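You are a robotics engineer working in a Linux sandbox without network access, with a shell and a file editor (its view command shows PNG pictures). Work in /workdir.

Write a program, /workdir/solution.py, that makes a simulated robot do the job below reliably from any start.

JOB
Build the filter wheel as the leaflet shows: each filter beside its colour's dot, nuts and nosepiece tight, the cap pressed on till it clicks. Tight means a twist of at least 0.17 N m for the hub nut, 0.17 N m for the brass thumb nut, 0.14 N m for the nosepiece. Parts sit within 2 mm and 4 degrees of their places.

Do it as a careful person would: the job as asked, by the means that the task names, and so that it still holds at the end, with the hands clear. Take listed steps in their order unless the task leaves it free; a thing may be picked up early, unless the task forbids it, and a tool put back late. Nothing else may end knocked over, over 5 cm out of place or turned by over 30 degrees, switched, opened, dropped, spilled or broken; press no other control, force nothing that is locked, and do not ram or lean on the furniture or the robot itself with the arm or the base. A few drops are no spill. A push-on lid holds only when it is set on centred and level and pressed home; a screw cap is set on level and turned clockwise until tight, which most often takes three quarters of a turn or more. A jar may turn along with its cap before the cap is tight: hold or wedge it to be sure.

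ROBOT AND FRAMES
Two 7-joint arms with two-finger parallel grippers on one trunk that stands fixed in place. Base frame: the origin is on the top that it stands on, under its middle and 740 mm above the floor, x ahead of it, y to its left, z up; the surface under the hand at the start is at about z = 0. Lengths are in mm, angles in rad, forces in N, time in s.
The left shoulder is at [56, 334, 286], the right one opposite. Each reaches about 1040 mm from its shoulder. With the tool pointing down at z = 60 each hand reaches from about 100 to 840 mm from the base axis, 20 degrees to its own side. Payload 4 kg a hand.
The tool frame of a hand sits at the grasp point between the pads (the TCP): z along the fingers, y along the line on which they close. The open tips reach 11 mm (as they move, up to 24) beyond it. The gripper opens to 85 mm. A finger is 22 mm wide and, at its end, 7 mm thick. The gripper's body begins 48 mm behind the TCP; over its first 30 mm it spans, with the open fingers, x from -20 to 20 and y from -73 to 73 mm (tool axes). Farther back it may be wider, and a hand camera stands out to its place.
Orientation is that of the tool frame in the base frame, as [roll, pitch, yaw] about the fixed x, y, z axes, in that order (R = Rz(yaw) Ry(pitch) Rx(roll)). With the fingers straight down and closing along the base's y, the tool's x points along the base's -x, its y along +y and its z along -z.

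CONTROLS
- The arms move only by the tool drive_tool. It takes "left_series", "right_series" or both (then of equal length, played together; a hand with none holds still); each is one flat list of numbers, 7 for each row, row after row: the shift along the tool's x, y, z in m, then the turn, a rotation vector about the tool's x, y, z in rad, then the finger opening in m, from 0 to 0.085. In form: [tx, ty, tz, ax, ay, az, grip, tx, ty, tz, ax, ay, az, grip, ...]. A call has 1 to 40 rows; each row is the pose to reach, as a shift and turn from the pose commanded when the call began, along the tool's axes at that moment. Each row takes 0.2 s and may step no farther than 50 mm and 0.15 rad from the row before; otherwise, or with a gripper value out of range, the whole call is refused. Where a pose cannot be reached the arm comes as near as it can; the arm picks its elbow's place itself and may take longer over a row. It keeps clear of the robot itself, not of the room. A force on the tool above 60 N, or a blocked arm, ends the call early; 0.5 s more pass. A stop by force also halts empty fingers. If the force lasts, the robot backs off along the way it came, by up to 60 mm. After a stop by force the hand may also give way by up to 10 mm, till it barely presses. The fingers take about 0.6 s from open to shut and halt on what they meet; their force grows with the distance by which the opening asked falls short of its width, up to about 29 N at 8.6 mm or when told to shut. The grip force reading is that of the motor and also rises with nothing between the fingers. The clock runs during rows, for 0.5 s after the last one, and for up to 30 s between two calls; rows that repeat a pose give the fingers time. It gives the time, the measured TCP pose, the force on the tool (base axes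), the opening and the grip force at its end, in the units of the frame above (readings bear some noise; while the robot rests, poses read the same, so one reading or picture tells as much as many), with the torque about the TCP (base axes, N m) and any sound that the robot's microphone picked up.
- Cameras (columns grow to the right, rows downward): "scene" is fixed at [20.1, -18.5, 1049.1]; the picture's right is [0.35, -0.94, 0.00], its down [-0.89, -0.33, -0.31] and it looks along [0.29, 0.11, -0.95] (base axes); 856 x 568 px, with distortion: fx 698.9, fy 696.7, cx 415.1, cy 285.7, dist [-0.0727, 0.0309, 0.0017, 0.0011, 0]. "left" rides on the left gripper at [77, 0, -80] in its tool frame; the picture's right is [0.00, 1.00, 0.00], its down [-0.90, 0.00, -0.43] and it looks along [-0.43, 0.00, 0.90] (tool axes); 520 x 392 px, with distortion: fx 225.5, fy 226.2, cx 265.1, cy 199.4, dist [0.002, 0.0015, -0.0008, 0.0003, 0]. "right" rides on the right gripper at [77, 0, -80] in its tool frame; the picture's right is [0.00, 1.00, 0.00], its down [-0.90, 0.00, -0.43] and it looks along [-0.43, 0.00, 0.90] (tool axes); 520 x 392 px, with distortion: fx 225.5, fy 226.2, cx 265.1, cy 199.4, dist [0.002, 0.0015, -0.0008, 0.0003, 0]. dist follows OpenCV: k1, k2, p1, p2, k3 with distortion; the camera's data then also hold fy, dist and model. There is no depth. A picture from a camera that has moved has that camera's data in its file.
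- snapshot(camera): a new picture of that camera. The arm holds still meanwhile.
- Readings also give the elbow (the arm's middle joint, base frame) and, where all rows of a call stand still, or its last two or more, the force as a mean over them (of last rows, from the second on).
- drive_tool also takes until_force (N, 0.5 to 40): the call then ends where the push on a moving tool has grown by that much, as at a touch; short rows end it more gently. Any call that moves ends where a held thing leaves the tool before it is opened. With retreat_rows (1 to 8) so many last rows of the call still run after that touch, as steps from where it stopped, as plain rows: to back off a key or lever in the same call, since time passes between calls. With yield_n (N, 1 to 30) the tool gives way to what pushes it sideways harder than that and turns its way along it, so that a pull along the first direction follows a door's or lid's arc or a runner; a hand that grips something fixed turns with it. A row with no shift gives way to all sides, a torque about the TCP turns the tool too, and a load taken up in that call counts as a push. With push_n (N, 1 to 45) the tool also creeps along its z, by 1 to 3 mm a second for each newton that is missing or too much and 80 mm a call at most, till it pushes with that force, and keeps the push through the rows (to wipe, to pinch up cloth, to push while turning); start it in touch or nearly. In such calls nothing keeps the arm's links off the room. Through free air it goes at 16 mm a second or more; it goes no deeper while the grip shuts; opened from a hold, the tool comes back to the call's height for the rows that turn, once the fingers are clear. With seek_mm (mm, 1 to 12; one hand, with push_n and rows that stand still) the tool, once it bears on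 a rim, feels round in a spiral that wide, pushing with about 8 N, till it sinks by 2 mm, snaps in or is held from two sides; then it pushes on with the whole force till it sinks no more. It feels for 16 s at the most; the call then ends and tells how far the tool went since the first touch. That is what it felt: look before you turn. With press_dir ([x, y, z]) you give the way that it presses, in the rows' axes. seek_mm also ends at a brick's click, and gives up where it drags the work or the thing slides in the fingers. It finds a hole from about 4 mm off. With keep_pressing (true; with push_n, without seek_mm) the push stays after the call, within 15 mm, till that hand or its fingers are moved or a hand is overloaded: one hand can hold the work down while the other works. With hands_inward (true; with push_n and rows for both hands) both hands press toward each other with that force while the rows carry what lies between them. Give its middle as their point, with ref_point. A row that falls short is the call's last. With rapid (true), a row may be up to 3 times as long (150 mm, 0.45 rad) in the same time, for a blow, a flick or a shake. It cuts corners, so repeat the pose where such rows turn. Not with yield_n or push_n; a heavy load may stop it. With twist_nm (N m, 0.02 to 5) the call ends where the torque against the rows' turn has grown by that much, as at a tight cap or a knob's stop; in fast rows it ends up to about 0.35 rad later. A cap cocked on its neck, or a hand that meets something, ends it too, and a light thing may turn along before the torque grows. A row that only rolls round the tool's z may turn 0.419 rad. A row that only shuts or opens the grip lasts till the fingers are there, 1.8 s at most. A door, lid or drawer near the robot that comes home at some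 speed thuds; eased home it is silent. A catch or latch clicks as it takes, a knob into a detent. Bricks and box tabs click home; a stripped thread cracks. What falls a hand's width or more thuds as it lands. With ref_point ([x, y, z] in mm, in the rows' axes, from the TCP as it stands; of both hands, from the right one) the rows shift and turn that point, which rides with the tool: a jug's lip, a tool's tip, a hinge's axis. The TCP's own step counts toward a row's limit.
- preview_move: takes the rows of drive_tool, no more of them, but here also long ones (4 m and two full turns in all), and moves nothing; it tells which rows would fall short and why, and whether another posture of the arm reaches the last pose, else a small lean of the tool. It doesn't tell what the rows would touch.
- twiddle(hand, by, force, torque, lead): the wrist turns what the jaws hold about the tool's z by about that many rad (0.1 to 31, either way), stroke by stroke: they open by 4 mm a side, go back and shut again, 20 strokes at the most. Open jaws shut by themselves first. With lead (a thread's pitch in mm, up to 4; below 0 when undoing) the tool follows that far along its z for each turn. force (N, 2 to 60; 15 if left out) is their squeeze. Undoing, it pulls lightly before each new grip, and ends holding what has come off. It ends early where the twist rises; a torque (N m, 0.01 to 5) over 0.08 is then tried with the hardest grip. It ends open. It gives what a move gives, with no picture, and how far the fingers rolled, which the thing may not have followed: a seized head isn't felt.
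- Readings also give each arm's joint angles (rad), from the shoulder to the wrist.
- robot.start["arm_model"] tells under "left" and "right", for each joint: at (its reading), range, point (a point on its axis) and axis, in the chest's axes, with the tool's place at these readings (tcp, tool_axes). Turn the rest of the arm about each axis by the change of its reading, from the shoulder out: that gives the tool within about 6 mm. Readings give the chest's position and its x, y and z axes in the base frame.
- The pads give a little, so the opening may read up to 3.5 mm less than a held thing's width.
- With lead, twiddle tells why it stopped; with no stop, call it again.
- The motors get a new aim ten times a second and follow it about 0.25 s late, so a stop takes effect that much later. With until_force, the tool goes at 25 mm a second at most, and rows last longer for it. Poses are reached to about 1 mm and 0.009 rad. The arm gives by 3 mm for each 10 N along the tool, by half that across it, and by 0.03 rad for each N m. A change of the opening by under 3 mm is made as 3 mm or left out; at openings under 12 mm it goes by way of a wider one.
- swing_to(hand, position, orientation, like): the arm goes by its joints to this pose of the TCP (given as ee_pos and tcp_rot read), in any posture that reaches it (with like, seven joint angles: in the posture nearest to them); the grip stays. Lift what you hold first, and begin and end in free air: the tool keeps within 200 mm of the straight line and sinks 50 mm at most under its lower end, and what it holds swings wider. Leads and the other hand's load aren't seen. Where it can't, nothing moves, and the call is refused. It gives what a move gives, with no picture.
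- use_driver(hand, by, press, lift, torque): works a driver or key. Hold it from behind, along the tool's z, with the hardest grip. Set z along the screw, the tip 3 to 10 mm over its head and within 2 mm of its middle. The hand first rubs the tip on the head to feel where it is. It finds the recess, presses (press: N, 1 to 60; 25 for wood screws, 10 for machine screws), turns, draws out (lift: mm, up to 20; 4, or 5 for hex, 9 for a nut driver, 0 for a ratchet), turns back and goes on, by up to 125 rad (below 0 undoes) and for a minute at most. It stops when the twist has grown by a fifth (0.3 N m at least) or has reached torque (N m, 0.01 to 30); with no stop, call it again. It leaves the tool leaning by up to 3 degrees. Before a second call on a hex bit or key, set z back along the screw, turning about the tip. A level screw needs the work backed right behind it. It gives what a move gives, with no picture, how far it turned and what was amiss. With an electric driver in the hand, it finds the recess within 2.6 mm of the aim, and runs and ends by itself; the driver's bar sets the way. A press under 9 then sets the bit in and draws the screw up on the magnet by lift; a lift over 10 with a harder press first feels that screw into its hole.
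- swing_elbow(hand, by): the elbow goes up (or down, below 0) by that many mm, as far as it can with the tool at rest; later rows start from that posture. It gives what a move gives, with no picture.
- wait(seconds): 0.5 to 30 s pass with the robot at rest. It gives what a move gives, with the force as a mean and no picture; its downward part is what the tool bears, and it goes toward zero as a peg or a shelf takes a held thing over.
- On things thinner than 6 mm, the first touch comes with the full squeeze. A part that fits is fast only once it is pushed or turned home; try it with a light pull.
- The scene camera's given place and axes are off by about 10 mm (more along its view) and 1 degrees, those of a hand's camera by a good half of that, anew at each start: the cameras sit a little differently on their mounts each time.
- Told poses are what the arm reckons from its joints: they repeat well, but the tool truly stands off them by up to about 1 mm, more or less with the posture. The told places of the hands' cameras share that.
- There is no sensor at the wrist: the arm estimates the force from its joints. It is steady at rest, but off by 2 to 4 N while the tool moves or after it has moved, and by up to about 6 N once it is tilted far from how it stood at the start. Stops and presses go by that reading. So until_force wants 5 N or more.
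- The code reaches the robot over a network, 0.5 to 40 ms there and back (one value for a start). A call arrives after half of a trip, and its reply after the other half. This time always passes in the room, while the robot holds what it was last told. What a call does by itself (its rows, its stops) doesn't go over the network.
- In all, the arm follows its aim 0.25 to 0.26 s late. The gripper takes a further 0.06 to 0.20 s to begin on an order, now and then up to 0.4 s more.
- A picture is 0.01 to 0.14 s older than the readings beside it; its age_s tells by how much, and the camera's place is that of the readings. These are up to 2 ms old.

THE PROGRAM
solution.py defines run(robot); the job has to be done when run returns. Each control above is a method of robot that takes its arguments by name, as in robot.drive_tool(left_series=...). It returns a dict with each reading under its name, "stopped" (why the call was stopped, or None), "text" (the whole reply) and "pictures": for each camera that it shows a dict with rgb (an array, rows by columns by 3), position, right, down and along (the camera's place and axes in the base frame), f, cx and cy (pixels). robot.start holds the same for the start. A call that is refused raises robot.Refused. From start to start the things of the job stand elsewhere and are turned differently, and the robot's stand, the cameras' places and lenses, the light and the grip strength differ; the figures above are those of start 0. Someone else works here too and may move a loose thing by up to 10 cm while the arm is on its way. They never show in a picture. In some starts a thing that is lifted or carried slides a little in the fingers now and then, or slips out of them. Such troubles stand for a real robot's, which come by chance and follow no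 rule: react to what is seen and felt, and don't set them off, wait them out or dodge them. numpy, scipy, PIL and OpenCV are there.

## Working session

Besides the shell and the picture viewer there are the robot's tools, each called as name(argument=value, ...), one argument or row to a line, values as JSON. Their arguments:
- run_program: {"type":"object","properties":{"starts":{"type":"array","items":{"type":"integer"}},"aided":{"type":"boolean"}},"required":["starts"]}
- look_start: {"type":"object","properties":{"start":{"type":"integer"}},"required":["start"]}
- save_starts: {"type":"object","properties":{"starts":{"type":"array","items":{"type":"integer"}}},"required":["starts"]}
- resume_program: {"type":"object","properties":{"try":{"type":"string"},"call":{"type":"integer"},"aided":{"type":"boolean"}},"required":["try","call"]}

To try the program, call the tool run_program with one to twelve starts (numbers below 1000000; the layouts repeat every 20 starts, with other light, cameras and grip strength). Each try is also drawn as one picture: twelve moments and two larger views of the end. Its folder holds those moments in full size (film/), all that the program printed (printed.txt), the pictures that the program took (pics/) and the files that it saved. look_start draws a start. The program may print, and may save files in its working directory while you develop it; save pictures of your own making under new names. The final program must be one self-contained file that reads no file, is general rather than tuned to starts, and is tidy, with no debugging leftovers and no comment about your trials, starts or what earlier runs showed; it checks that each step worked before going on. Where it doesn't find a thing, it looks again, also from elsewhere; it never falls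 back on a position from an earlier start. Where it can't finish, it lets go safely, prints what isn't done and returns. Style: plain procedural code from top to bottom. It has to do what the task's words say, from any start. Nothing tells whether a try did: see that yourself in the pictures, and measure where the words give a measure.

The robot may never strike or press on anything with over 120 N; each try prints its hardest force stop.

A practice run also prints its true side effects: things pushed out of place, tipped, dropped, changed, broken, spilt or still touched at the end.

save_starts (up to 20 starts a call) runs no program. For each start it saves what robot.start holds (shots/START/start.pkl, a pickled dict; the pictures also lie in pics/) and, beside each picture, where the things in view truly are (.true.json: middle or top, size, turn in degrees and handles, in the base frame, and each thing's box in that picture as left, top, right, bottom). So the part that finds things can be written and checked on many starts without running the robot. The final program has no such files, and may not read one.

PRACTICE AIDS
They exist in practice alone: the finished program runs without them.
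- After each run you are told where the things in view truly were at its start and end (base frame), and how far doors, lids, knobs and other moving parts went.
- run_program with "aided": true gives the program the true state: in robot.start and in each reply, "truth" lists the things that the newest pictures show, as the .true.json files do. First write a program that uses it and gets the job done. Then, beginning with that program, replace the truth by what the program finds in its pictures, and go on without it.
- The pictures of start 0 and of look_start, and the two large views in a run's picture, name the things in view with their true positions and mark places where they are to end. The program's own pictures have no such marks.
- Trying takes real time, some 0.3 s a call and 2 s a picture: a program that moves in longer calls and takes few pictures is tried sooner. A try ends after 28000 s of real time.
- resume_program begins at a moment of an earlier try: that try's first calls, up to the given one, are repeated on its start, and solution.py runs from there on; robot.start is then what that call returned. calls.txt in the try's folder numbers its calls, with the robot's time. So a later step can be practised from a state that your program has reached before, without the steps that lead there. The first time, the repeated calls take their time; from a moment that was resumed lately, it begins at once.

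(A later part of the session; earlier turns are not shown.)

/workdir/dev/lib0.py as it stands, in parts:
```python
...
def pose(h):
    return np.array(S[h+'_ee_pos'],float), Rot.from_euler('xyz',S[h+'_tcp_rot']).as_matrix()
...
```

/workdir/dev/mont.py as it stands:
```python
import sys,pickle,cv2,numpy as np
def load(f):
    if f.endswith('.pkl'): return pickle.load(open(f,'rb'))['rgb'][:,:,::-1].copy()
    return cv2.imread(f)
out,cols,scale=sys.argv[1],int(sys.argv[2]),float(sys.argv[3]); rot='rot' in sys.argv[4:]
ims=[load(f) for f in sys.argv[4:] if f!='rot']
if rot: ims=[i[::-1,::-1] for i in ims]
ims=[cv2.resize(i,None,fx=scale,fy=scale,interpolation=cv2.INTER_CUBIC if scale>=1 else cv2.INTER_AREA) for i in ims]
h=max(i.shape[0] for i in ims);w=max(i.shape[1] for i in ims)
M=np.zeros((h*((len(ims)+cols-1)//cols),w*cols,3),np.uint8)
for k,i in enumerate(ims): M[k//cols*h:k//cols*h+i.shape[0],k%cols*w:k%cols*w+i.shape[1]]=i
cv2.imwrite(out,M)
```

run_program(
  starts=[2],
  aided=true,
)

```text
start 2: the program ran to its end; ended at 107 s after 57 calls; force stops 0; side effects: none; picture: runs/006_start2/film.png
truly, at the start (base frame, mm): drive base middle [410.0, 36.0, 31.0], turned 3.0 degrees; filter carousel middle [429.0, 207.0, 9.0], turned -5.0 degrees; red filter middle [120.0, 139.0, 8.0], turned -117.0 degrees; orange filter middle [162.0, 1.0, 8.0], turned -85.0 degrees; yellow filter middle [182.0, 225.0, 8.0], turned -5.0 degrees; green filter middle [218.0, 142.0, 8.0], turned -82.0 degrees; blue filter middle [264.0, 261.0, 8.0], turned -154.0 degrees; purple filter middle [334.0, 175.0, 8.0], turned -92.0 degrees; black keeper plate middle [205.0, -180.0, 7.0], turned 43.0 degrees; red wheel cover middle [404.0, -190.0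, 24.0], turned -99.0 degrees; hub nut middle [320.0, -353.0, 6.0], turned -109.0 degrees; brass thumb nut middle [178.0, -290.0, 6.0], turned 73.0 degrees; brass thumb nut middle [228.0, -469.0, 6.0], turned -98.0 degrees; nosepiece middle [407.0, 377.0, 20.0], turned 150.0 degrees; yellow dust cap middle [502.0, -352.0, 7.0], turned 71.0 degrees; filter wheel leaflet middle [609.0, 0.0, 133.0], turned -90.0 degrees
truly, at the end (base frame, mm): drive base middle [410.0, 36.0, 31.0], turned 3.0 degrees; filter carousel middle [429.0, 207.0, 9.0], turned -5.0 degrees; red filter middle [120.0, 139.0, 8.0], turned -117.0 degrees; orange filter middle [162.0, 1.0, 8.0], turned -85.0 degrees; yellow filter middle [182.0, 225.0, 8.0], turned -5.0 degrees; green filter middle [218.0, 142.0, 8.0], turned -82.0 degrees; blue filter middle [264.0, 261.0, 8.0], turned -154.0 degrees; purple filter middle [334.0, 175.0, 8.0], turned -92.0 degrees; black keeper plate middle [205.0, -180.0, 7.0], turned 43.0 degrees; red wheel cover middle [404.0, -190.0, 24.0], turned -99.0 degrees; hub nut middle [320.0, -353.0, 6.0], turned -109.0 degrees; brass thumb nut middle [178.0, -290.0, 6.0], turned 73.0 degrees; brass thumb nut middle [228.0, -469.0, 6.0], turned -98.0 degrees; nosepiece middle [407.0, 377.0, 20.0], turned 150.0 degrees; yellow dust cap middle [502.0, -352.0, 7.0], turned 71.0 degrees; filter wheel leaflet middle [609.0, 0.0, 133.0], turned -90.0 degrees
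95.1, 660.0] None
SW 69.1 [400.5, -300.1, 150.0] [ 0.1   0.3   0.02  2.08 -0.01  0.76 -0.07] sw -0 [184.9, -323.0, 688.1] None
yaw 0.0 71.0 [400.0, -300.5, 60.3] [ 0.09  0.51  0.01  2.19 -0.02  0.45 -0.07] sw -0 [264.7, -317.0, 653.0] None
yaw 0.4 72.1 [399.5, -300.2, 60.3] [ 0.01  0.52 -0.1   2.18  0.11  0.46  0.21] sw -4 [267.0, -333.0, 652.0] None
yaw 0.8 73.9 [399.8, -299.0, 59.6] [-0.07  0.53 -0.2   2.18  0.23  0.46  0.48] sw -7 [268.9, -349.1, 650.1] None
yaw 1.2 75.0 [399.4, -300.8, 59.9] [-0.16  0.54 -0.32  2.18  0.36  0.47  0.77] sw -10 [269.9, -369.0, 648.0] None
yaw 1.6 76.1 [400.4, -299.4, 60.4] [-0.23  0.56 -0.43  2.17  0.47  0.49  1.04] sw -14 [273.0, -386.0, 645.0] None
yaw 2.0 77.2 [399.6, -299.6, 59.5] [-0.3   0.59 -0.54  2.17  0.59  0.54  1.33] sw -18 [278.0, -405.1, 638.0] None
yaw 2.4 78.3 [400.1, -300.3, 59.8] [-0.39  0.62 -0.65  2.17  0.69  0.57  1.62] sw -22 [278.9, -427.0, 632.0] None
yaw 2.8 79.4 [400.2, -300.1, 60.0] [-0.45  0.65 -0.75  2.16  0.79  0.62  1.92] sw -26 [285.0, -444.9, 622.9] None
hold 82.1 [400.3, -299.8, 59.9] [-0.45  0.65 -0.75  2.16  0.79  0.62  1.92] sw -26 [285.0, -444.9, 622.9] None
hold 84.8 [400.3, -299.8, 59.9] [-0.45  0.65 -0.75  2.16  0.79  0.62  1.92] sw -26 [285.0, -444.9, 622.9] None
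SW 93.0 [400.0, -300.1, 150.2] [ 0.06  0.3  -0.03  2.08  0.01  0.76 -0.1 ] sw -1 [186.0, -328.0, 687.1] None
yaw -0.0 94.1 [399.7, -299.5, 59.6] [ 0.07  0.51 -0.02  2.19  0.02  0.45 -0.11] sw -1 [266.0, -320.0, 652.8] None
yaw -0.4 95.2 [400.1, -300.4, 60.4] [ 0.15  0.51  0.09  2.19 -0.1   0.45 -0.38] sw 2 [264.1, -304.1, 653.1] None
yaw -0.8 96.3 [400.5, -300.1, 59.8] [ 0.23  0.51  0.2   2.19 -0.22  0.46 -0.65] sw 5 [262.9, -288.1, 652.2] None
yaw -1.2 97.4 [400.0, -300.0, 60.3] [ 0.32  0.52  0.31  2.2  -0.34  0.47 -0.93] sw 8 [261.2, -270.1, 651.1] None
yaw -1.6 98.6 [399.6, -300.6, 60.0] [ 0.41  0.53  0.43  2.19 -0.45  0.5  -1.23] sw 12 [261.0, -250.0, 646.9] None
yaw -2.0 99.7 [400.3, -299.4, 59.5] [ 0.48  0.55  0.54  2.2  -0.57  0.53 -1.51] sw 15 [261.1, -233.0, 643.0] None
yaw -2.4 100.8 [399.8, -300.1, 60.7] [ 0.57  0.57  0.66  2.2  -0.66  0.57 -1.81] sw 19 [259.1, -211.1, 636.8] None
yaw -2.8 101.9 [400.2, -300.2, 60.0] [ 0.64  0.61  0.77  2.2  -0.75  0.61 -2.11] sw 23 [260.0, -191.0, 628.9] None
hold 104.6 [400.2, -300.3, 60.0] [ 0.64  0.61  0.76  2.2  -0.75  0.61 -2.11] sw 23 [260.0, -191.0, 628.9] None
hold 107.3 [400.2, -300.3, 60.0] [ 0.64  0.61  0.76  2.2  -0.75  0.61 -2.11] sw 23 [260.0, -191.0, 628.9] None
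```

```bash
cd /workdir; cat runs/006_start2/printed.txt
```

```text
SW 14.6 [320.4, -353.1, 150.4] [-0.08  0.14  0.01  2.31 -0.    0.69  0.09] sw -0 [120.0, -340.0, 702.0] None
yaw 0.0 15.3 [319.2, -352.4, 149.4] [-0.08  0.14  0.01  2.31 -0.    0.69  0.09] sw -0 [120.7, -339.8, 702.0] None
yaw -0.4 16.4 [320.5, -353.1, 150.4] [-0.03  0.14  0.07  2.31 -0.01  0.69 -0.29] sw 0 [120.1, -336.9, 701.9] None
yaw -0.8 17.6 [320.1, -353.2, 149.3] [ 0.02  0.15  0.13  2.31 -0.03  0.69 -0.66] sw 1 [122.9, -334.0, 702.0] None
yaw -1.2 18.7 [319.6, -353.4, 150.4] [ 0.07  0.14  0.18  2.31 -0.04  0.69 -1.05] sw 2 [120.2, -331.0, 701.9] None
yaw -1.6 19.8 [320.2, -352.4, 150.3] [ 0.12  0.14  0.24  2.32 -0.05  0.69 -1.44] sw 2 [120.0, -328.0, 702.2] None
dn 20.5 [320.1, -353.9, 125.3] [ 0.1   0.21  0.23  2.36 -0.09  0.58 -1.39] sw 3 [149.0, -327.1, 697.1] None
dn 21.2 [319.7, -352.5, 99.2] [ 0.08  0.28  0.21  2.4  -0.13  0.47 -1.35] sw 3 [178.9, -326.1, 689.2] None
dn 21.9 [320.2, -353.5, 75.5] [ 0.04  0.36  0.18  2.42 -0.18  0.36 -1.3 ] sw 3 [210.1, -329.0, 679.1] None
dn 22.6 [319.3, -352.9, 49.5] [ 0.    0.45  0.12  2.45 -0.23  0.25 -1.26] sw 2 [244.0, -335.0, 664.0] None
hold 25.3 [319.7, -352.9, 49.6] [ 0.    0.45  0.12  2.45 -0.23  0.25 -1.26] sw 2 [244.0, -335.0, 664.0] None
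hold 28.0 [319.7, -352.9, 49.7] [ 0.    0.45  0.12  2.45 -0.23  0.25 -1.26] sw 2 [244.0, -335.0, 664.0] None
SW 34.2 [320.2, -353.1, 149.3] [-0.05  0.15  0.05  2.31 -0.01  0.69  0.11] sw 0 [122.0, -338.0, 702.0] None
yaw 0.0 35.3 [319.5, -352.6, 50.2] [-0.1   0.45 -0.01  2.44 -0.    0.24  0.09] sw -1 [242.1, -354.3, 665.1] None
yaw 0.4 36.4 [320.3, -353.0, 50.7] [-0.15  0.45 -0.08  2.44  0.17  0.25  0.32] sw -3 [240.9, -363.0, 664.1] None
yaw 0.8 37.5 [320.8, -353.4, 49.9] [-0.24  0.47 -0.19  2.43  0.32  0.27  0.56] sw -6 [241.1, -379.9, 662.0] None
yaw 1.2 38.6 [319.0, -352.6, 49.9] [-0.32  0.47 -0.29  2.44  0.47  0.28  0.81] sw -9 [240.0, -395.0, 661.1] None
yaw 1.6 39.7 [319.8, -353.2, 50.2] [-0.39  0.49 -0.38  2.44  0.62  0.3   1.05] sw -11 [237.9, -408.9, 659.0] None
yaw 2.0 40.8 [320.5, -353.0, 50.3] [-0.47  0.51 -0.49  2.42  0.75  0.35  1.31] sw -15 [239.0, -428.0, 654.1] None
hold 43.5 [320.4, -353.1, 50.2] [-0.47  0.51 -0.49  2.42  0.75  0.35  1.31] sw -15 [239.0, -427.1, 654.0] None
hold 46.2 [320.4, -353.1, 50.2] [-0.47  0.51 -0.49  2.42  0.75  0.35  1.31] sw -15 [239.0, -427.1, 654.0] None
SW 52.7 [320.2, -352.9, 150.0] [-0.14  0.15 -0.06  2.3   0.02  0.69  0.07] sw -1 [121.0, -344.1, 702.0] None
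yaw 0.0 53.8 [320.2, -352.5, 49.6] [-0.1   0.45 -0.01  2.44 -0.    0.24  0.09] sw -1 [242.9, -354.0, 664.1] None
yaw -0.4 54.9 [319.7, -352.8, 50.2] [-0.03  0.45  0.08  2.45 -0.16  0.25 -0.13] sw 1 [243.0, -340.8, 665.0] None
yaw -0.8 56.0 [320.4, -353.6, 50.4] [ 0.05  0.45  0.19  2.44 -0.31  0.27 -0.38] sw 4 [245.0, -326.1, 664.0] None
yaw -1.2 57.3 [319.8, -353.4, 50.0] [ 0.12  0.46  0.28  2.45 -0.46  0.28 -0.62] sw 6 [246.9, -313.0, 663.1] None
yaw -1.6 58.4 [319.5, -352.7, 50.0] [ 0.21  0.47  0.4   2.45 -0.6   0.31 -0.89] sw 10 [248.0, -295.1, 660.0] None
hold 61.1 [319.7, -352.5, 50.1] [ 0.22  0.47  0.4   2.45 -0.6   0.31 -0.88] sw 10 [248.0, -295.1, 660.0] None
hold 63.8 [319.7, -352.5, 50.1] [ 0.22  0.47  0.4   2.45 -0.6   0.31 -0.88] sw 10 [248.0, -295.1, 660.0] None
SW 69.1 [400.5, -300.1, 150.0] [ 0.1   0.3   0.02  2.08 -0.01  0.76 -0.07] sw -0 [184.9, -323.0, 688.1] None
yaw 0.0 71.0 [400.0, -300.5, 60.3] [ 0.09  0.51  0.01  2.19 -0.02  0.45 -0.07] sw -0 [264.7, -317.0, 653.0] None
yaw 0.4 72.1 [399.5, -300.2, 60.3] [ 0.01  0.52 -0.1   2.18  0.11  0.46  0.21] sw -4 [267.0, -333.0, 652.0] None
yaw 0.8 73.9 [399.8, -299.0, 59.6] [-0.07  0.53 -0.2   2.18  0.23  0.46  0.48] sw -7 [268.9, -349.1, 650.1] None
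yaw 1.2 75.0 [399.4, -300.8, 59.9] [-0.16  0.54 -0.32  2.18  0.36  0.47  0.77] sw -10 [269.9, -369.0, 648.0] None
yaw 1.6 76.1 [400.4, -299.4, 60.4] [-0.23  0.56 -0.43  2.17  0.47  0.49  1.04] sw -14 [273.0, -386.0, 645.0] None
yaw 2.0 77.2 [399.6, -299.6, 59.5] [-0.3   0.59 -0.54  2.17  0.59  0.54  1.33] sw -18 [278.0, -405.1, 638.0] None
yaw 2.4 78.3 [400.1, -300.3, 59.8] [-0.39  0.62 -0.65  2.17  0.69  0.57  1.62] sw -22 [278.9, -427.0, 632.0] None
yaw 2.8 79.4 [400.2, -300.1, 60.0] [-0.45  0.65 -0.75  2.16  0.79  0.62  1.92] sw -26 [285.0, -444.9, 622.9] None
hold 82.1 [400.3, -299.8, 59.9] [-0.45  0.65 -0.75  2.16  0.79  0.62  1.92] sw -26 [285.0, -444.9, 622.9] None
hold 84.8 [400.3, -299.8, 59.9] [-0.45  0.65 -0.75  2.16  0.79  0.62  1.92] sw -26 [285.0, -444.9, 622.9] None
SW 93.0 [400.0, -300.1, 150.2] [ 0.06  0.3  -0.03  2.08  0.01  0.76 -0.1 ] sw -1 [186.0, -328.0, 687.1] None
yaw -0.0 94.1 [399.7, -299.5, 59.6] [ 0.07  0.51 -0.02  2.19  0.02  0.45 -0.11] sw -1 [266.0, -320.0, 652.8] None
yaw -0.4 95.2 [400.1, -300.4, 60.4] [ 0.15  0.51  0.09  2.19 -0.1   0.45 -0.38] sw 2 [264.1, -304.1, 653.1] None
yaw -0.8 96.3 [400.5, -300.1, 59.8] [ 0.23  0.51  0.2   2.19 -0.22  0.46 -0.65] sw 5 [262.9, -288.1, 652.2] None
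yaw -1.2 97.4 [400.0, -300.0, 60.3] [ 0.32  0.52  0.31  2.2  -0.34  0.47 -0.93] sw 8 [261.2, -270.1, 651.1] None
yaw -1.6 98.6 [399.6, -300.6, 60.0] [ 0.41  0.53  0.43  2.19 -0.45  0.5  -1.23] sw 12 [261.0, -250.0, 646.9] None
yaw -2.0 99.7 [400.3, -299.4, 59.5] [ 0.48  0.55  0.54  2.2  -0.57  0.53 -1.51] sw 15 [261.1, -233.0, 643.0] None
yaw -2.4 100.8 [399.8, -300.1, 60.7] [ 0.57  0.57  0.66  2.2  -0.66  0.57 -1.81] sw 19 [259.1, -211.1, 636.8] None
yaw -2.8 101.9 [400.2, -300.2, 60.0] [ 0.64  0.61  0.77  2.2  -0.75  0.61 -2.11] sw 23 [260.0, -191.0, 628.9] None
hold 104.6 [400.2, -300.3, 60.0] [ 0.64  0.61  0.76  2.2  -0.75  0.61 -2.11] sw 23 [260.0, -191.0, 628.9] None
hold 107.3 [400.2, -300.3, 60.0] [ 0.64  0.61  0.76  2.2  -0.75  0.61 -2.11] sw 23 [260.0, -191.0, 628.9] None
```

```bash
cd /workdir; cat > dev/geo.py <<'EOF'
import numpy as np,cv2,pickle
from scipy.spatial.transform import Rotation as Rot
from scipy.optimize import least_squares
np.set_printoptions(precision=2,suppress=True,linewidth=160)
def load(f):
    d=pickle.load(open(f,'rb'));d['C']=Rot.from_matrix(np.stack([d['right'],d['down'],d['along']],1)).as_matrix()
    d['img']=cv2.GaussianBlur(d['rgb'].astype(np.float32),(0,0),0.6);return d
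def cam(v,m): return v['position']+v['C']@m[:3], v['C']@cv2.Rodrigues(m[3:6]/100)[0]
def proj(v,m,X):
    c,C=cam(v,m);d=(X-c)@C;x=d[...,0]/d[...,2];y=d[...,1]/d[...,2];k1,k2,p1,p2,_=v['dist'];r=x*x+y*y;g=1+k1*r+k2*r*r
    if len(m)>6:g=g*(1+m[6]/100)
    return np.stack([v['cx']+v['f']*(x*g+2*p1*x*y+p2*(r+2*x*x)),v['cy']+v['fy']*(y*g+p1*(r+2*y*y)+2*p2*x*y)],-1)
def Rz(a): return np.array([[np.cos(a),-np.sin(a),0],[np.sin(a),np.cos(a),0],[0,0,1]])
def circ(x,y,r,z,n,sg=1,a0=0,a1=2*np.pi):
    a=a0+(a1-a0)*(np.arange(n)+.5)/n;N=np.stack([np.cos(a),np.sin(a),0*a],1)
    return np.array([x,y,z])+r*N,sg*N
def fingers(v,uv):
    u,w=uv[:,0],uv[:,1]
    return (u<3)|(u>516)|(w<3)|(w>385)|((w>232)&(np.abs(u-262)>62)&(np.abs(u-262)<150+(w-232)*1.6))
def measure(v,uv,nrm,rng,pol=0):
    t=np.arange(-rng-1,rng+1.01,.5);P=(uv[:,None]+t[None,:,None]*nrm[:,None]).astype(np.float32)
    tn=np.stack([-nrm[:,1],nrm[:,0]],1).astype(np.float32)[:,None]
    pr=sum(cv2.remap(v['img'],(P+k*tn)[...,0],(P+k*tn)[...,1],cv2.INTER_CUBIC) for k in(-.7,.7))/2
    g=pr[:,2:]-pr[:,:-2];G=np.linalg.norm(g,axis=2)/1.73
    G=np.where(np.asarray(pol).reshape(-1,1)*g.sum(2)<0,0,G)
    i=np.clip(G.argmax(1),1,G.shape[1]-2);k=np.arange(len(i));a,b,c=G[k,i-1],G[k,i],G[k,i+1]
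    ok=(b>=a)&(b>=c)&(b>4)
    return t[1:-1][i]+.25*(a-c)/np.minimum(a-2*b+c,-1e-6),b*ok
def bundle(sets,G,free,mounts,fixm=False,rngs=(8,4,2,1.5,1.5),quiet=False):
    """sets: list of dict(model,views,pose[x,y,yaw deg],hand); model(G)-> list of (P,N,mode,pol)"""
    def unpack(x):
        g=dict(G);g.update(zip(free,x));i=len(free);ms={}
        for h in mounts:
            if fixm: ms[h]=mounts[h]
            else: ms[h]=x[i:i+len(mounts[h])];i+=len(mounts[h])
        return g,ms,x[i:].reshape(-1,3)
    x=np.r_[[G[k] for k in free],*([] if fixm else list(mounts.values())),np.ravel([s['pose'] for s in sets])]
    def world(s,g,ps):
        L=s['model'](g);R=Rz(np.radians(ps[2]));t=np.array([ps[0],ps[1],0])
        return (np.vstack([l[0] for l in L])@R.T+t,np.vstack([l[1] for l in L])@R.T,np.concatenate([[l[2]]*len(l[0]) for l in L]),np.concatenate([[l[3]]*len(l[0]) for l in L]),np.concatenate([[i]*len(l[0]) for i,l in enumerate(L)]))
    for rng in rngs:
        g,ms,ps=unpack(x);obs=[]
        for s,p in zip(sets,ps):
            P,N,mode,pol,idx=world(s,g,p);o=[]
            for v in s['views']:
                m=ms[v['hand']];uv=proj(v,m,P);T=proj(v,m,P+.1*np.cross([0,0,1],N))-uv;n=np.stack([T[:,1],-T[:,0]],1);n/=np.linalg.norm(n,axis=1)[:,None]
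                n*=np.sign(((proj(v,m,P+.1*N)-uv)*n).sum(1))[:,None]
                d=cam(v,m)[0]-P;face=(d*N).sum(1)/np.abs(d[:,2])
                e,w=measure(v,uv,n,rng,pol)
                ok=(w>0)&~fingers(v,uv)&((mode==0)|(mode*face>0.02))
                o.append((ok,(uv+e[:,None]*n)[ok],n[ok],np.minimum(w[ok]/15,1),pol[ok],idx[ok]))
            obs.append(o)
        def res(x,det=False):
            g,ms,ps=unpack(x);r=[]
            for s,p,o in zip(sets,ps,obs):
                P=world(s,g,p)[0]
                for v,(ok,q,n,w,pol,idx) in zip(s['views'],o):
                    r.append((((proj(v,ms[v['hand']],P[ok])-q)*n).sum(1)+g.get('bias',0)*pol)*(1 if det else w))
            return r if det else np.concatenate(r+[0.02*(x[:len(free)]-[G[k] for k in free])])
        x=least_squares(res,x,loss='cauchy',f_scale=max(.3,rng/5),max_nfev=12).x
    g,ms,ps=unpack(x);rr=iter(res(x,True))
    for s,p,o in zip(sets,ps,obs):
        s['pose']=p;R=[next(rr) for _ in o];s['obs']=o;s['W']=world(s,g,p)
        if not quiet:
            idx=np.concatenate([a[5] for a in o]);r=np.concatenate(R)
            print(s['model'].__name__,p,'mad/view',np.array([np.median(np.abs(a)) for a in R]),'\n   mad/curve',np.array([np.median(np.abs(r[idx==i])) if (idx==i).any() else -1 for i in range(idx.max()+1)]))
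    if not quiet: print({k:round(float(g[k]),2) for k in free},ms)
    return g,ms
def draw(s,ms,ks,out,sc=4,half=110,cols=2,gain=1.3):
    o=[]
    for k in ks:
        v=s['views'][k];m=ms[v['hand']];uv=proj(v,m,s['W'][0]);c=np.clip(((uv.max(0)+uv.min(0))/2).astype(int),half,[520-half,392-half])-half
        im=cv2.resize(cv2.convertScaleAbs(v['rgb'][c[1]:c[1]+2*half,c[0]:c[0]+2*half,::-1].copy(),alpha=gain),None,fx=sc,fy=sc,interpolation=cv2.INTER_CUBIC)
        for q,ok in zip(uv,s['obs'][k][0]): cv2.circle(im,tuple(int(a) for a in ((q-c+.5)*sc-.5).round()),1,(0,255,0) if ok else (255,0,255),-1)
        o.append(im)
    cv2.imwrite(out,np.vstack([np.hstack(o[i:i+cols]) for i in range(0,len(o),cols)]))
def views(run,tag,n,hand):
    L=[load(f'runs/{run}/{tag}{k}.pkl') for k in (range(n) if isinstance(n,int) else n)]
    for v in L:v['hand']=hand
    return L
EOF
cat > dev/g1.py <<'EOF'
exec(open('dev/geo.py').read())
A6=np.radians(np.arange(6)*60+30)
def carousel(g):
    return [(*circ(0,0,g['cR'],g['cz'],72),0,-1)]+[(*circ(g['cP']*np.cos(a),g['cP']*np.sin(a),g['cr'],g['cz'],24,-1),0,-1) for a in A6]+[(*circ(g['dP']*np.cos(a),g['dP']*np.sin(a),g['dr'],g['dz'],12),0,1) for a in A6]
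G=dict(cR=58,cz=6,cP=40,cr=12,dP=21,dr=4,dz=6,bias=0)
s=dict(model=carousel,views=views('005_start2','carL',7,'L'),pose=[429,207,-5])
g,ms=bundle([s],G,[],{'L':np.zeros(6)},rngs=(10,8,5,3))
g,ms=bundle([s],G,['cR','cz','cP','cr','dP','dr','dz'],ms,rngs=(3,2,1.5))
draw(s,ms,[0,1,2,5],'v/a.png',sc=3)
g,ms=bundle([s],g,['cR','cz','cP','cr','dP','dr','dz'],{'L':np.r_[ms['L'],0]},rngs=(1.5,))
EOF
time python3 dev/g1.py
```

```text
carousel [429.06 206.56  -5.64] mad/view [0.42 0.38 0.39 0.38 0.19 0.23 0.22] 
   mad/curve [0.12 0.33 0.26 0.25 0.26 0.3  0.36 1.82 1.61 1.69 1.65 1.55 1.82]
{} {'L': array([2.23, 1.23, 5.81, 1.48, 0.13, 1.05])}
carousel [429.08 206.51  -5.63] mad/view [0.11 0.09 0.14 0.15 0.07 0.09 0.09] 
   mad/curve [0.1  0.09 0.08 0.11 0.1  0.1  0.1  0.13 0.1  0.11 0.09 0.11 0.11]
{'cR': 58.05, 'cz': 22.81, 'cP': 40.01, 'cr': 12.23, 'dP': 18.82, 'dr': 4.38, 'dz': 22.88} {'L': array([ 2.48,  8.36, -9.53,  1.43,  0.02,  1.  ])}
carousel [429.08 206.51  -5.63] mad/view [0.11 0.09 0.14 0.15 0.07 0.08 0.08] 
   mad/curve [0.1  0.08 0.08 0.1  0.1  0.11 0.11 0.13 0.1  0.11 0.08 0.11 0.11]
{'cR': 58.06, 'cz': 22.56, 'cP': 40.01, 'cr': 12.23, 'dP': 18.83, 'dr': 4.38, 'dz': 22.62} {'L': array([ 2.48,  8.23, -9.15,  1.42,  0.03,  1.01, -0.11])}
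real	0m1.257s
user	0m1.907s
sys	0m0.116s
```

View /workdir/v/a.png

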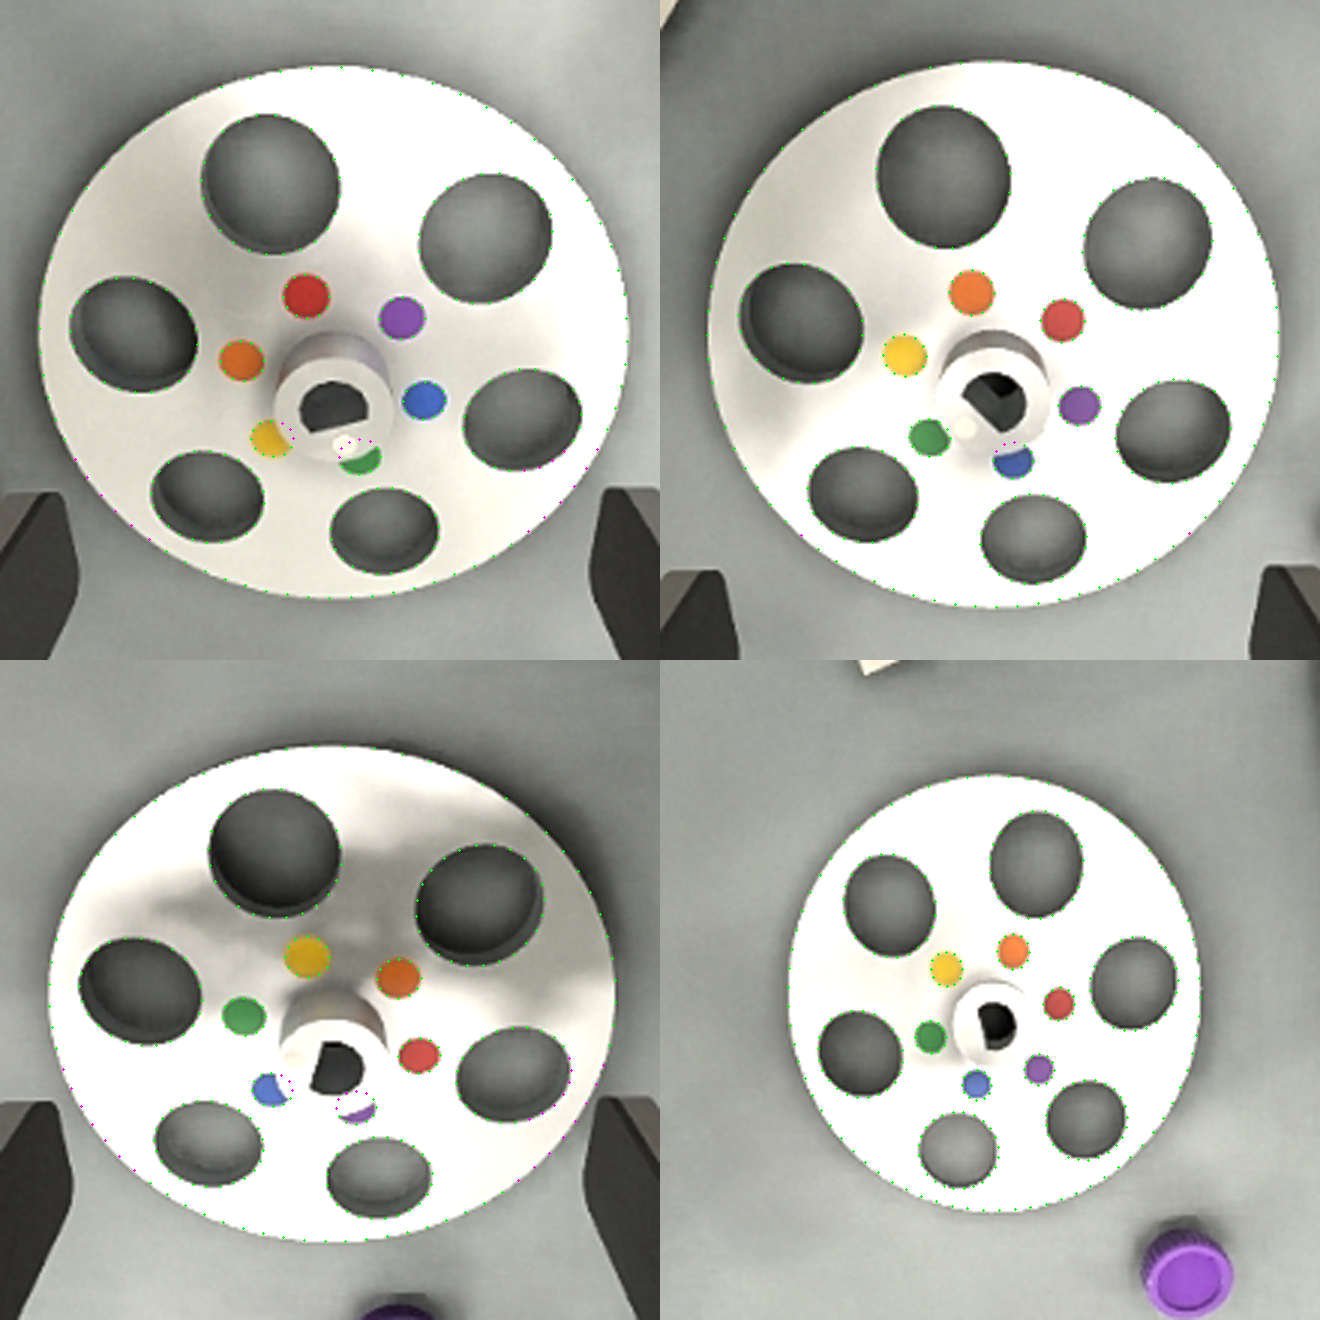

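```bash
cd /workdir; cat > dev/crop.py <<'EOF'
import sys,pickle,cv2,numpy as np
# out cols scale gain  file:cx:cy:hw:hh ...
out,cols,sc,gam=sys.argv[1],int(sys.argv[2]),float(sys.argv[3]),float(sys.argv[4]);o=[]
for a in sys.argv[5:]:
    f,*r=a.split(':');cx,cy,hw,hh=map(int,r)
    im=pickle.load(open(f,'rb'))['rgb'][:,:,::-1] if f.endswith('pkl') else cv2.imread(f)
    im=np.ascontiguousarray(im[max(cy-hh,0):cy+hh,max(cx-hw,0):cx+hw]);im=(255*(im/255.)**gam).astype(np.uint8)
    s=sc if sc<20 else sc/(2*hw)
    o.append(cv2.resize(im,None,fx=s,fy=s,interpolation=cv2.INTER_CUBIC))
h=max(i.shape[0] for i in o);w=max(i.shape[1] for i in o)
M=np.zeros((h*((len(o)+cols-1)//cols),w*cols,3),np.uint8)
for k,i in enumerate(o): M[k//cols*h:k//cols*h+i.shape[0],k%cols*w:k%cols*w+i.shape[1]]=i
cv2.imwrite(out,M)
EOF
R=runs/005_start2; Q=runs/003_start0; python3 dev/crop.py v/a.png 4 400 0.7 $Q/base1.pkl:262:195:40:40 $Q/base3.pkl:262:195:40:40 $Q/base4.pkl:262:195:45:45 $Q/base2.pkl:235:95:45:45 $R/noseL0.pkl:262:190:45:45 $Q/nose2.pkl:258:190:50:50 $R/filtL0.pkl:262:190:35:35 $R/keepL0.pkl:262:205:35:35 $R/covL0.pkl:262:180:130:130 $Q/cover2.pkl:262:150:70:70 $R/capR0.pkl:262:190:45:45 $R/baseL1.pkl:262:170:150:150
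```

```text
(no output)
```

View /workdir/v/a.png

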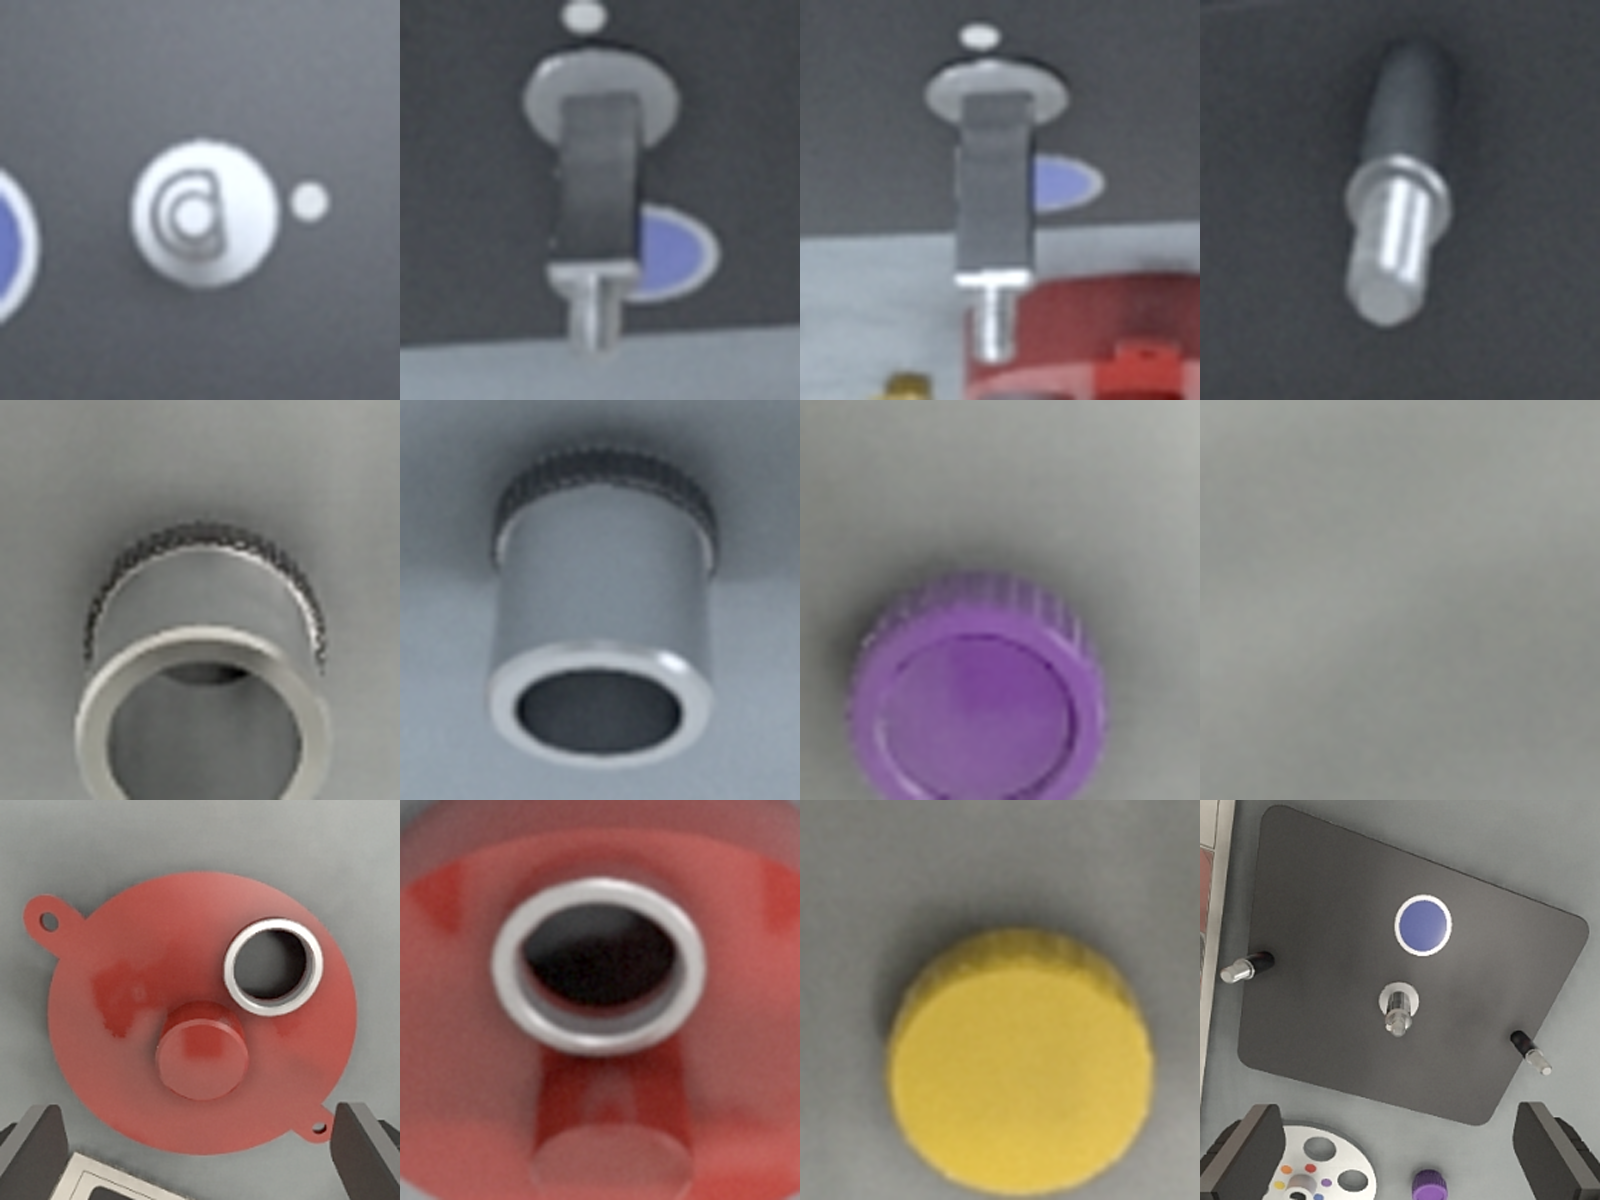

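```bash
cd /workdir; R=runs/005_start2; python3 -c "
import pickle
for t in ['filtL3']+['keepL%d'%k for k in range(7)]+['covL0']: print(t,pickle.load(open('$R/'+t+'.pkl','rb'))['pose'][0])
"; python3 dev/mont.py v/a.png 4 0.6 $R/keepL{0,1,2,3,4,5,6}.pkl $R/nutR3.pkl
```

```text
filtL3 [328.7 166.6  59.9]
keepL0 [243.7 -70.3 150. ]
keepL1 [243.7 -70.2 150. ]
keepL2 [243.7 -70.2 150. ]
keepL3 [ 195.5 -182.8   59.9]
keepL4 [ 194.7 -183.   130. ]
keepL5 [ 191.6 -131.7  129.7]
keepL6 [ 185.8 -185.3  130.2]
covL0 [ 412.  -185.5   80.5]
```

View /workdir/v/a.png

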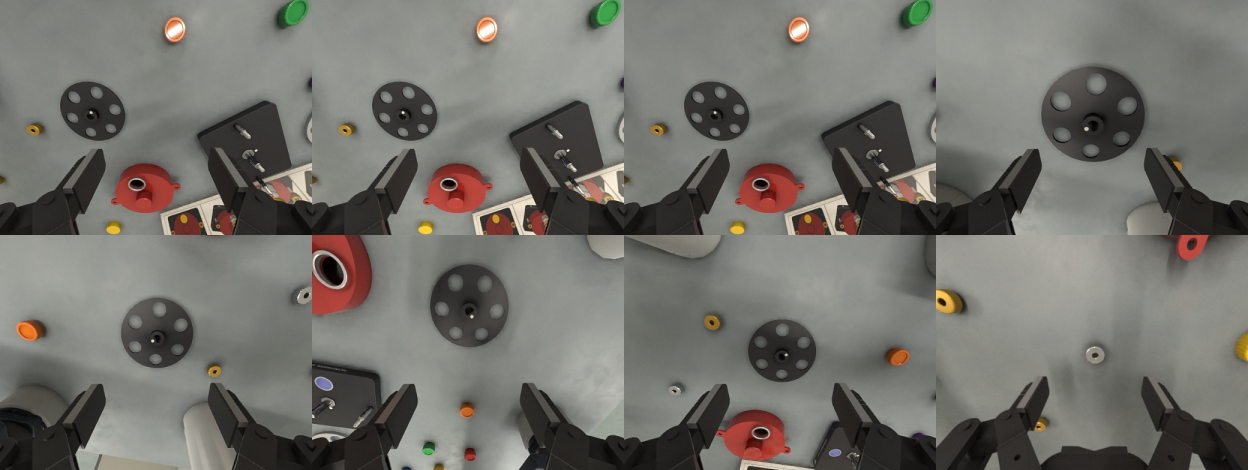

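```bash
cd /workdir; cat > dev/g2.py <<'EOF'
exec(open('dev/geo.py').read())
A6=np.radians(np.arange(6)*60+30)
def line(p,q,n,N):
    t=(np.arange(n)+.5)[:,None]/n;return np.array(p)*(1-t)+np.array(q)*t,np.tile(N,(n,1)).astype(float)
def carousel(g):
    return [(*circ(0,0,g['cR'],g['cz'],72),0,-1)]+[(*circ(g['cP']*np.cos(a),g['cP']*np.sin(a),g['cr'],g['cz'],24,-1),0,-1) for a in A6]+[(*circ(g['dP']*np.cos(a),g['dP']*np.sin(a),g['dr'],g['cz'],12),0,1) for a in A6]+[(*circ(0,0,g['Dr'],18,24,-1,2.5,2*np.pi+.64),0,-1),(*line([-3,g['Df'],18],[3,g['Df'],18],8,[0,-1,0]),0,-1),(*circ(0,0,g['hubr'],18,24),1,0)]
def base(g):
    a,b,z=g['ba'],g['bb'],g['bz']
    return [(*circ(0,-g['wy'],g['wo'],g['wz'],40),0,-1),(*circ(0,-g['wy'],g['wi'],g['wz'],40),0,1),(*circ(0,g['dy'],g['ddr'],g['wz'],12),0,-1),(*circ(0,0,g['colr'],g['colz'],24),0,-1)]+\
      [(*line([-68,s*b,z],[68,s*b,z],30,[0,s,0]),-1,1) for s in(1,-1)]+[(*line([s*a,-54,z],[s*a,54,z],24,[s,0,0]),-1,1) for s in(1,-1)]+\
      [(*line([-68,s*b,g['bz0']],[68,s*b,g['bz0']],30,[0,s,0]),1,1) for s in(1,-1)]+[(*line([s*a,-54,g['bz0']],[s*a,54,g['bz0']],24,[s,0,0]),1,1) for s in(1,-1)]
def keeper(g):
    return [(*circ(0,0,g['kR'],g['kz'],72),-1,1),(*circ(0,0,g['kR'],g['kz0'],72),1,1)]+[(*circ(g['kP']*np.cos(a),g['kP']*np.sin(a),g['kr'],g[k],24,-1),m,1) for a in A6 for k,m in(('kz',-1),('kz0',1))]+[(*circ(0,g['kdy'],g['kdr'],g['kdz'],12),0,-1)]
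def cover(g):
    return [(*circ(0,0,g['vR'],g['vz'],90),-1,0),(*circ(0,-g['py'],g['po'],g['pz'],40),0,-1),(*circ(0,-g['py'],g['pi'],g['pz'],40,-1),0,-1),(*circ(0,0,g['knr'],g['knz'],40),0,0)]+\
     [(*circ(s*g['ex'],0,g['er'],g[k],16,-1),m,0) for s in(1,-1) for k,m in(('ez',-1),('ez0',1))]+[(*circ(s*g['ex'],0,g['eR'],g[k],16,1,a-1.5,a+1.5),m,0) for s,a in((1,0),(-1,np.pi)) for k,m in(('ez',-1),('ez0',1))]
def nose(g): return [(*circ(0,0,g['no'],g['nz'],40),0,0),(*circ(0,0,g['ni'],g['nz'],40,-1),0,-1),(*circ(0,0,g['nk'],g['nkz'],40),1,0)]
def filt(g): return [(*circ(0,0,g['fo'],g['fz'],40),-1,0),(*circ(0,0,g['fo'],g['fz0'],40),1,0)]
def cap(g): return [(*circ(0,0,g['co'],g['capz'],40),-1,0),(*circ(0,0,g['co'],g['capz0'],40),1,0)]
G=dict(cR=58,cz=5,cP=40,cr=12.23,dP=18.8,dr=4.4,Dr=6.2,Df=3.7,hubr=11,bias=0,ba=82,bb=68,bz=16,bz0=0,wy=40,wo=14,wi=12,wz=16,dy=16,ddr=2.5,colr=10,colz=18,
 kR=56,kz=3,kz0=0,kP=40,kr=9.5,kdy=8,kdr=2,kdz=13,vR=63,vz=28,py=40,po=17,pi=13,pz=32,knr=15,knz=48.5,ex=73,er=3.5,eR=8,ez=28,ez0=25,no=16,ni=12,nz=40,nk=18,nkz=6,fo=14,fz=16,fz0=4,co=19,capz=14,capz0=0)
R='005_start2'
mk=lambda m,t,n,h,p:dict(model=m,views=views(R,t,n,h),pose=p)
car=mk(carousel,'carL',7,'L',[429.08,206.5,-5.63]);ms={'L':np.array([2.4,1.2,5.8,1.43,0.02,1.0])}
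G,ms=bundle([car],G,['cR','cz','cP','cr','dP','dr','Dr','Df','hubr'],ms,rngs=(4,3,2,1.5))
b=mk(base,'baseL',7,'L',[410,36,3]);k=mk(keeper,'keepL',[0,3,4,5,6],'L',[205,-180,43]);c=mk(cover,'covL',7,'L',[404,-190,-99]);n=mk(nose,'noseL',4,'L',[407,377,0]);f=mk(filt,'filtL',4,'L',[334,175,0])
F={0:['ba','bb','bz','bz0','wy','wo','wi','wz','dy','ddr','colr','colz'],1:['kR','kz','kz0','kP','kr','kdy','kdr','kdz'],2:['vR','vz','py','po','pi','pz','knr','knz','ex','er','eR','ez','ez0'],3:['no','ni','nz','nk','nkz'],4:['fo','fz','fz0']}
for i,s in enumerate([b,k,c,n,f]):
    G,_=bundle([s],G,F[i],ms,fixm=True,rngs=(6,4,3,2,1.5,1.5))
draw(b,ms,[1],'v/1.png',sc=2,half=150,cols=1);draw(k,ms,[1],'v/2.png',sc=3,half=100,cols=1);draw(c,ms,[1],'v/3.png',sc=2,half=150,cols=1);draw(n,ms,[1],'v/4.png',sc=6,half=50,cols=1);draw(f,ms,[1],'v/5.png',sc=10,half=30,cols=1)
pickle.dump((G,ms),open('dev/G.pkl','wb'))
EOF
time python3 dev/g2.py; python3 dev/mont.py v/a.png 3 1 v/{1,2,3,4,5}.png
```

```text
carousel [429.08 206.56  -5.61] mad/view [0.11 0.09 0.15 0.19 0.08 0.09 0.15] 
   mad/curve [0.13 0.13 0.09 0.12 0.11 0.12 0.11 0.15 0.11 0.13 0.1  0.11 0.09 0.14 0.13 0.16]
{'cR': 58.04, 'cz': 6.1, 'cP': 40.0, 'cr': 12.23, 'dP': 18.83, 'dr': 4.38, 'Dr': 6.22, 'Df': 3.29, 'hubr': 10.98} {'L': array([2.25, 1.18, 5.59, 1.44, 0.14, 1.  ])}
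base [410.23  35.4    2.68] mad/view [0.13 0.11 0.08 0.08 0.15 0.12 0.14] 
   mad/curve [0.1  0.11 0.09 0.13 0.1  0.12 0.16 0.09]
{'ba': 82.1, 'bb': 68.09, 'bz': 17.09, 'bz0': 0.0, 'wy': 40.1, 'wo': 14.11, 'wi': 11.87, 'wz': 18.01, 'dy': 16.0, 'ddr': 2.47, 'colr': 10.84, 'colz': 19.47} {'L': array([2.25, 1.18, 5.59, 1.44, 0.14, 1.  ])}
keeper [ 205.28 -180.27   42.67] mad/view [0.12 0.21 0.06 0.16 0.06] 
   mad/curve [0.12 0.08 0.07 0.12 0.07 0.1  0.1  0.12 0.16 0.15 0.07 0.13 0.09 0.1  0.07]
{'kR': 56.01, 'kz': 2.67, 'kz0': -0.43, 'kP': 40.03, 'kr': 10.36, 'kdy': 7.44, 'kdr': 2.19, 'kdz': 12.93} {'L': array([2.25, 1.18, 5.59, 1.44, 0.14, 1.  ])}
cover [ 403.51 -190.64  -99.31] mad/view [0.16 0.19 0.33 0.2  0.13 0.13 0.12] 
   mad/curve [0.12 0.14 0.27 0.27 0.12 0.21 0.13 0.21 0.14 0.28 0.08 0.09]
{'vR': 62.98, 'vz': 28.01, 'py': 40.14, 'po': 17.79, 'pi': 14.72, 'pz': 33.5, 'knr': 16.96, 'knz': 46.73, 'ex': 71.98, 'er': 3.36, 'eR': 8.96, 'ez': 27.85, 'ez0': 27.8} {'L': array([2.25, 1.18, 5.59, 1.44, 0.14, 1.  ])}
nose [407.19 376.06  16.92] mad/view [0.12 0.14 0.19 0.13] 
   mad/curve [0.17 0.11 0.16]
{'no': 15.03, 'ni': 11.97, 'nz': 39.94, 'nk': 16.8, 'nkz': 12.11} {'L': array([2.25, 1.18, 5.59, 1.44, 0.14, 1.  ])}
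filt [334.08 174.01  35.42] mad/view [0.27 0.37 0.4  0.38] 
   mad/curve [0.27 0.49]
{'fo': 10.49, 'fz': 16.06, 'fz0': 7.28} {'L': array([2.25, 1.18, 5.59, 1.44, 0.14, 1.  ])}
real	0m2.315s
user	0m3.869s
sys	0m0.179s
```

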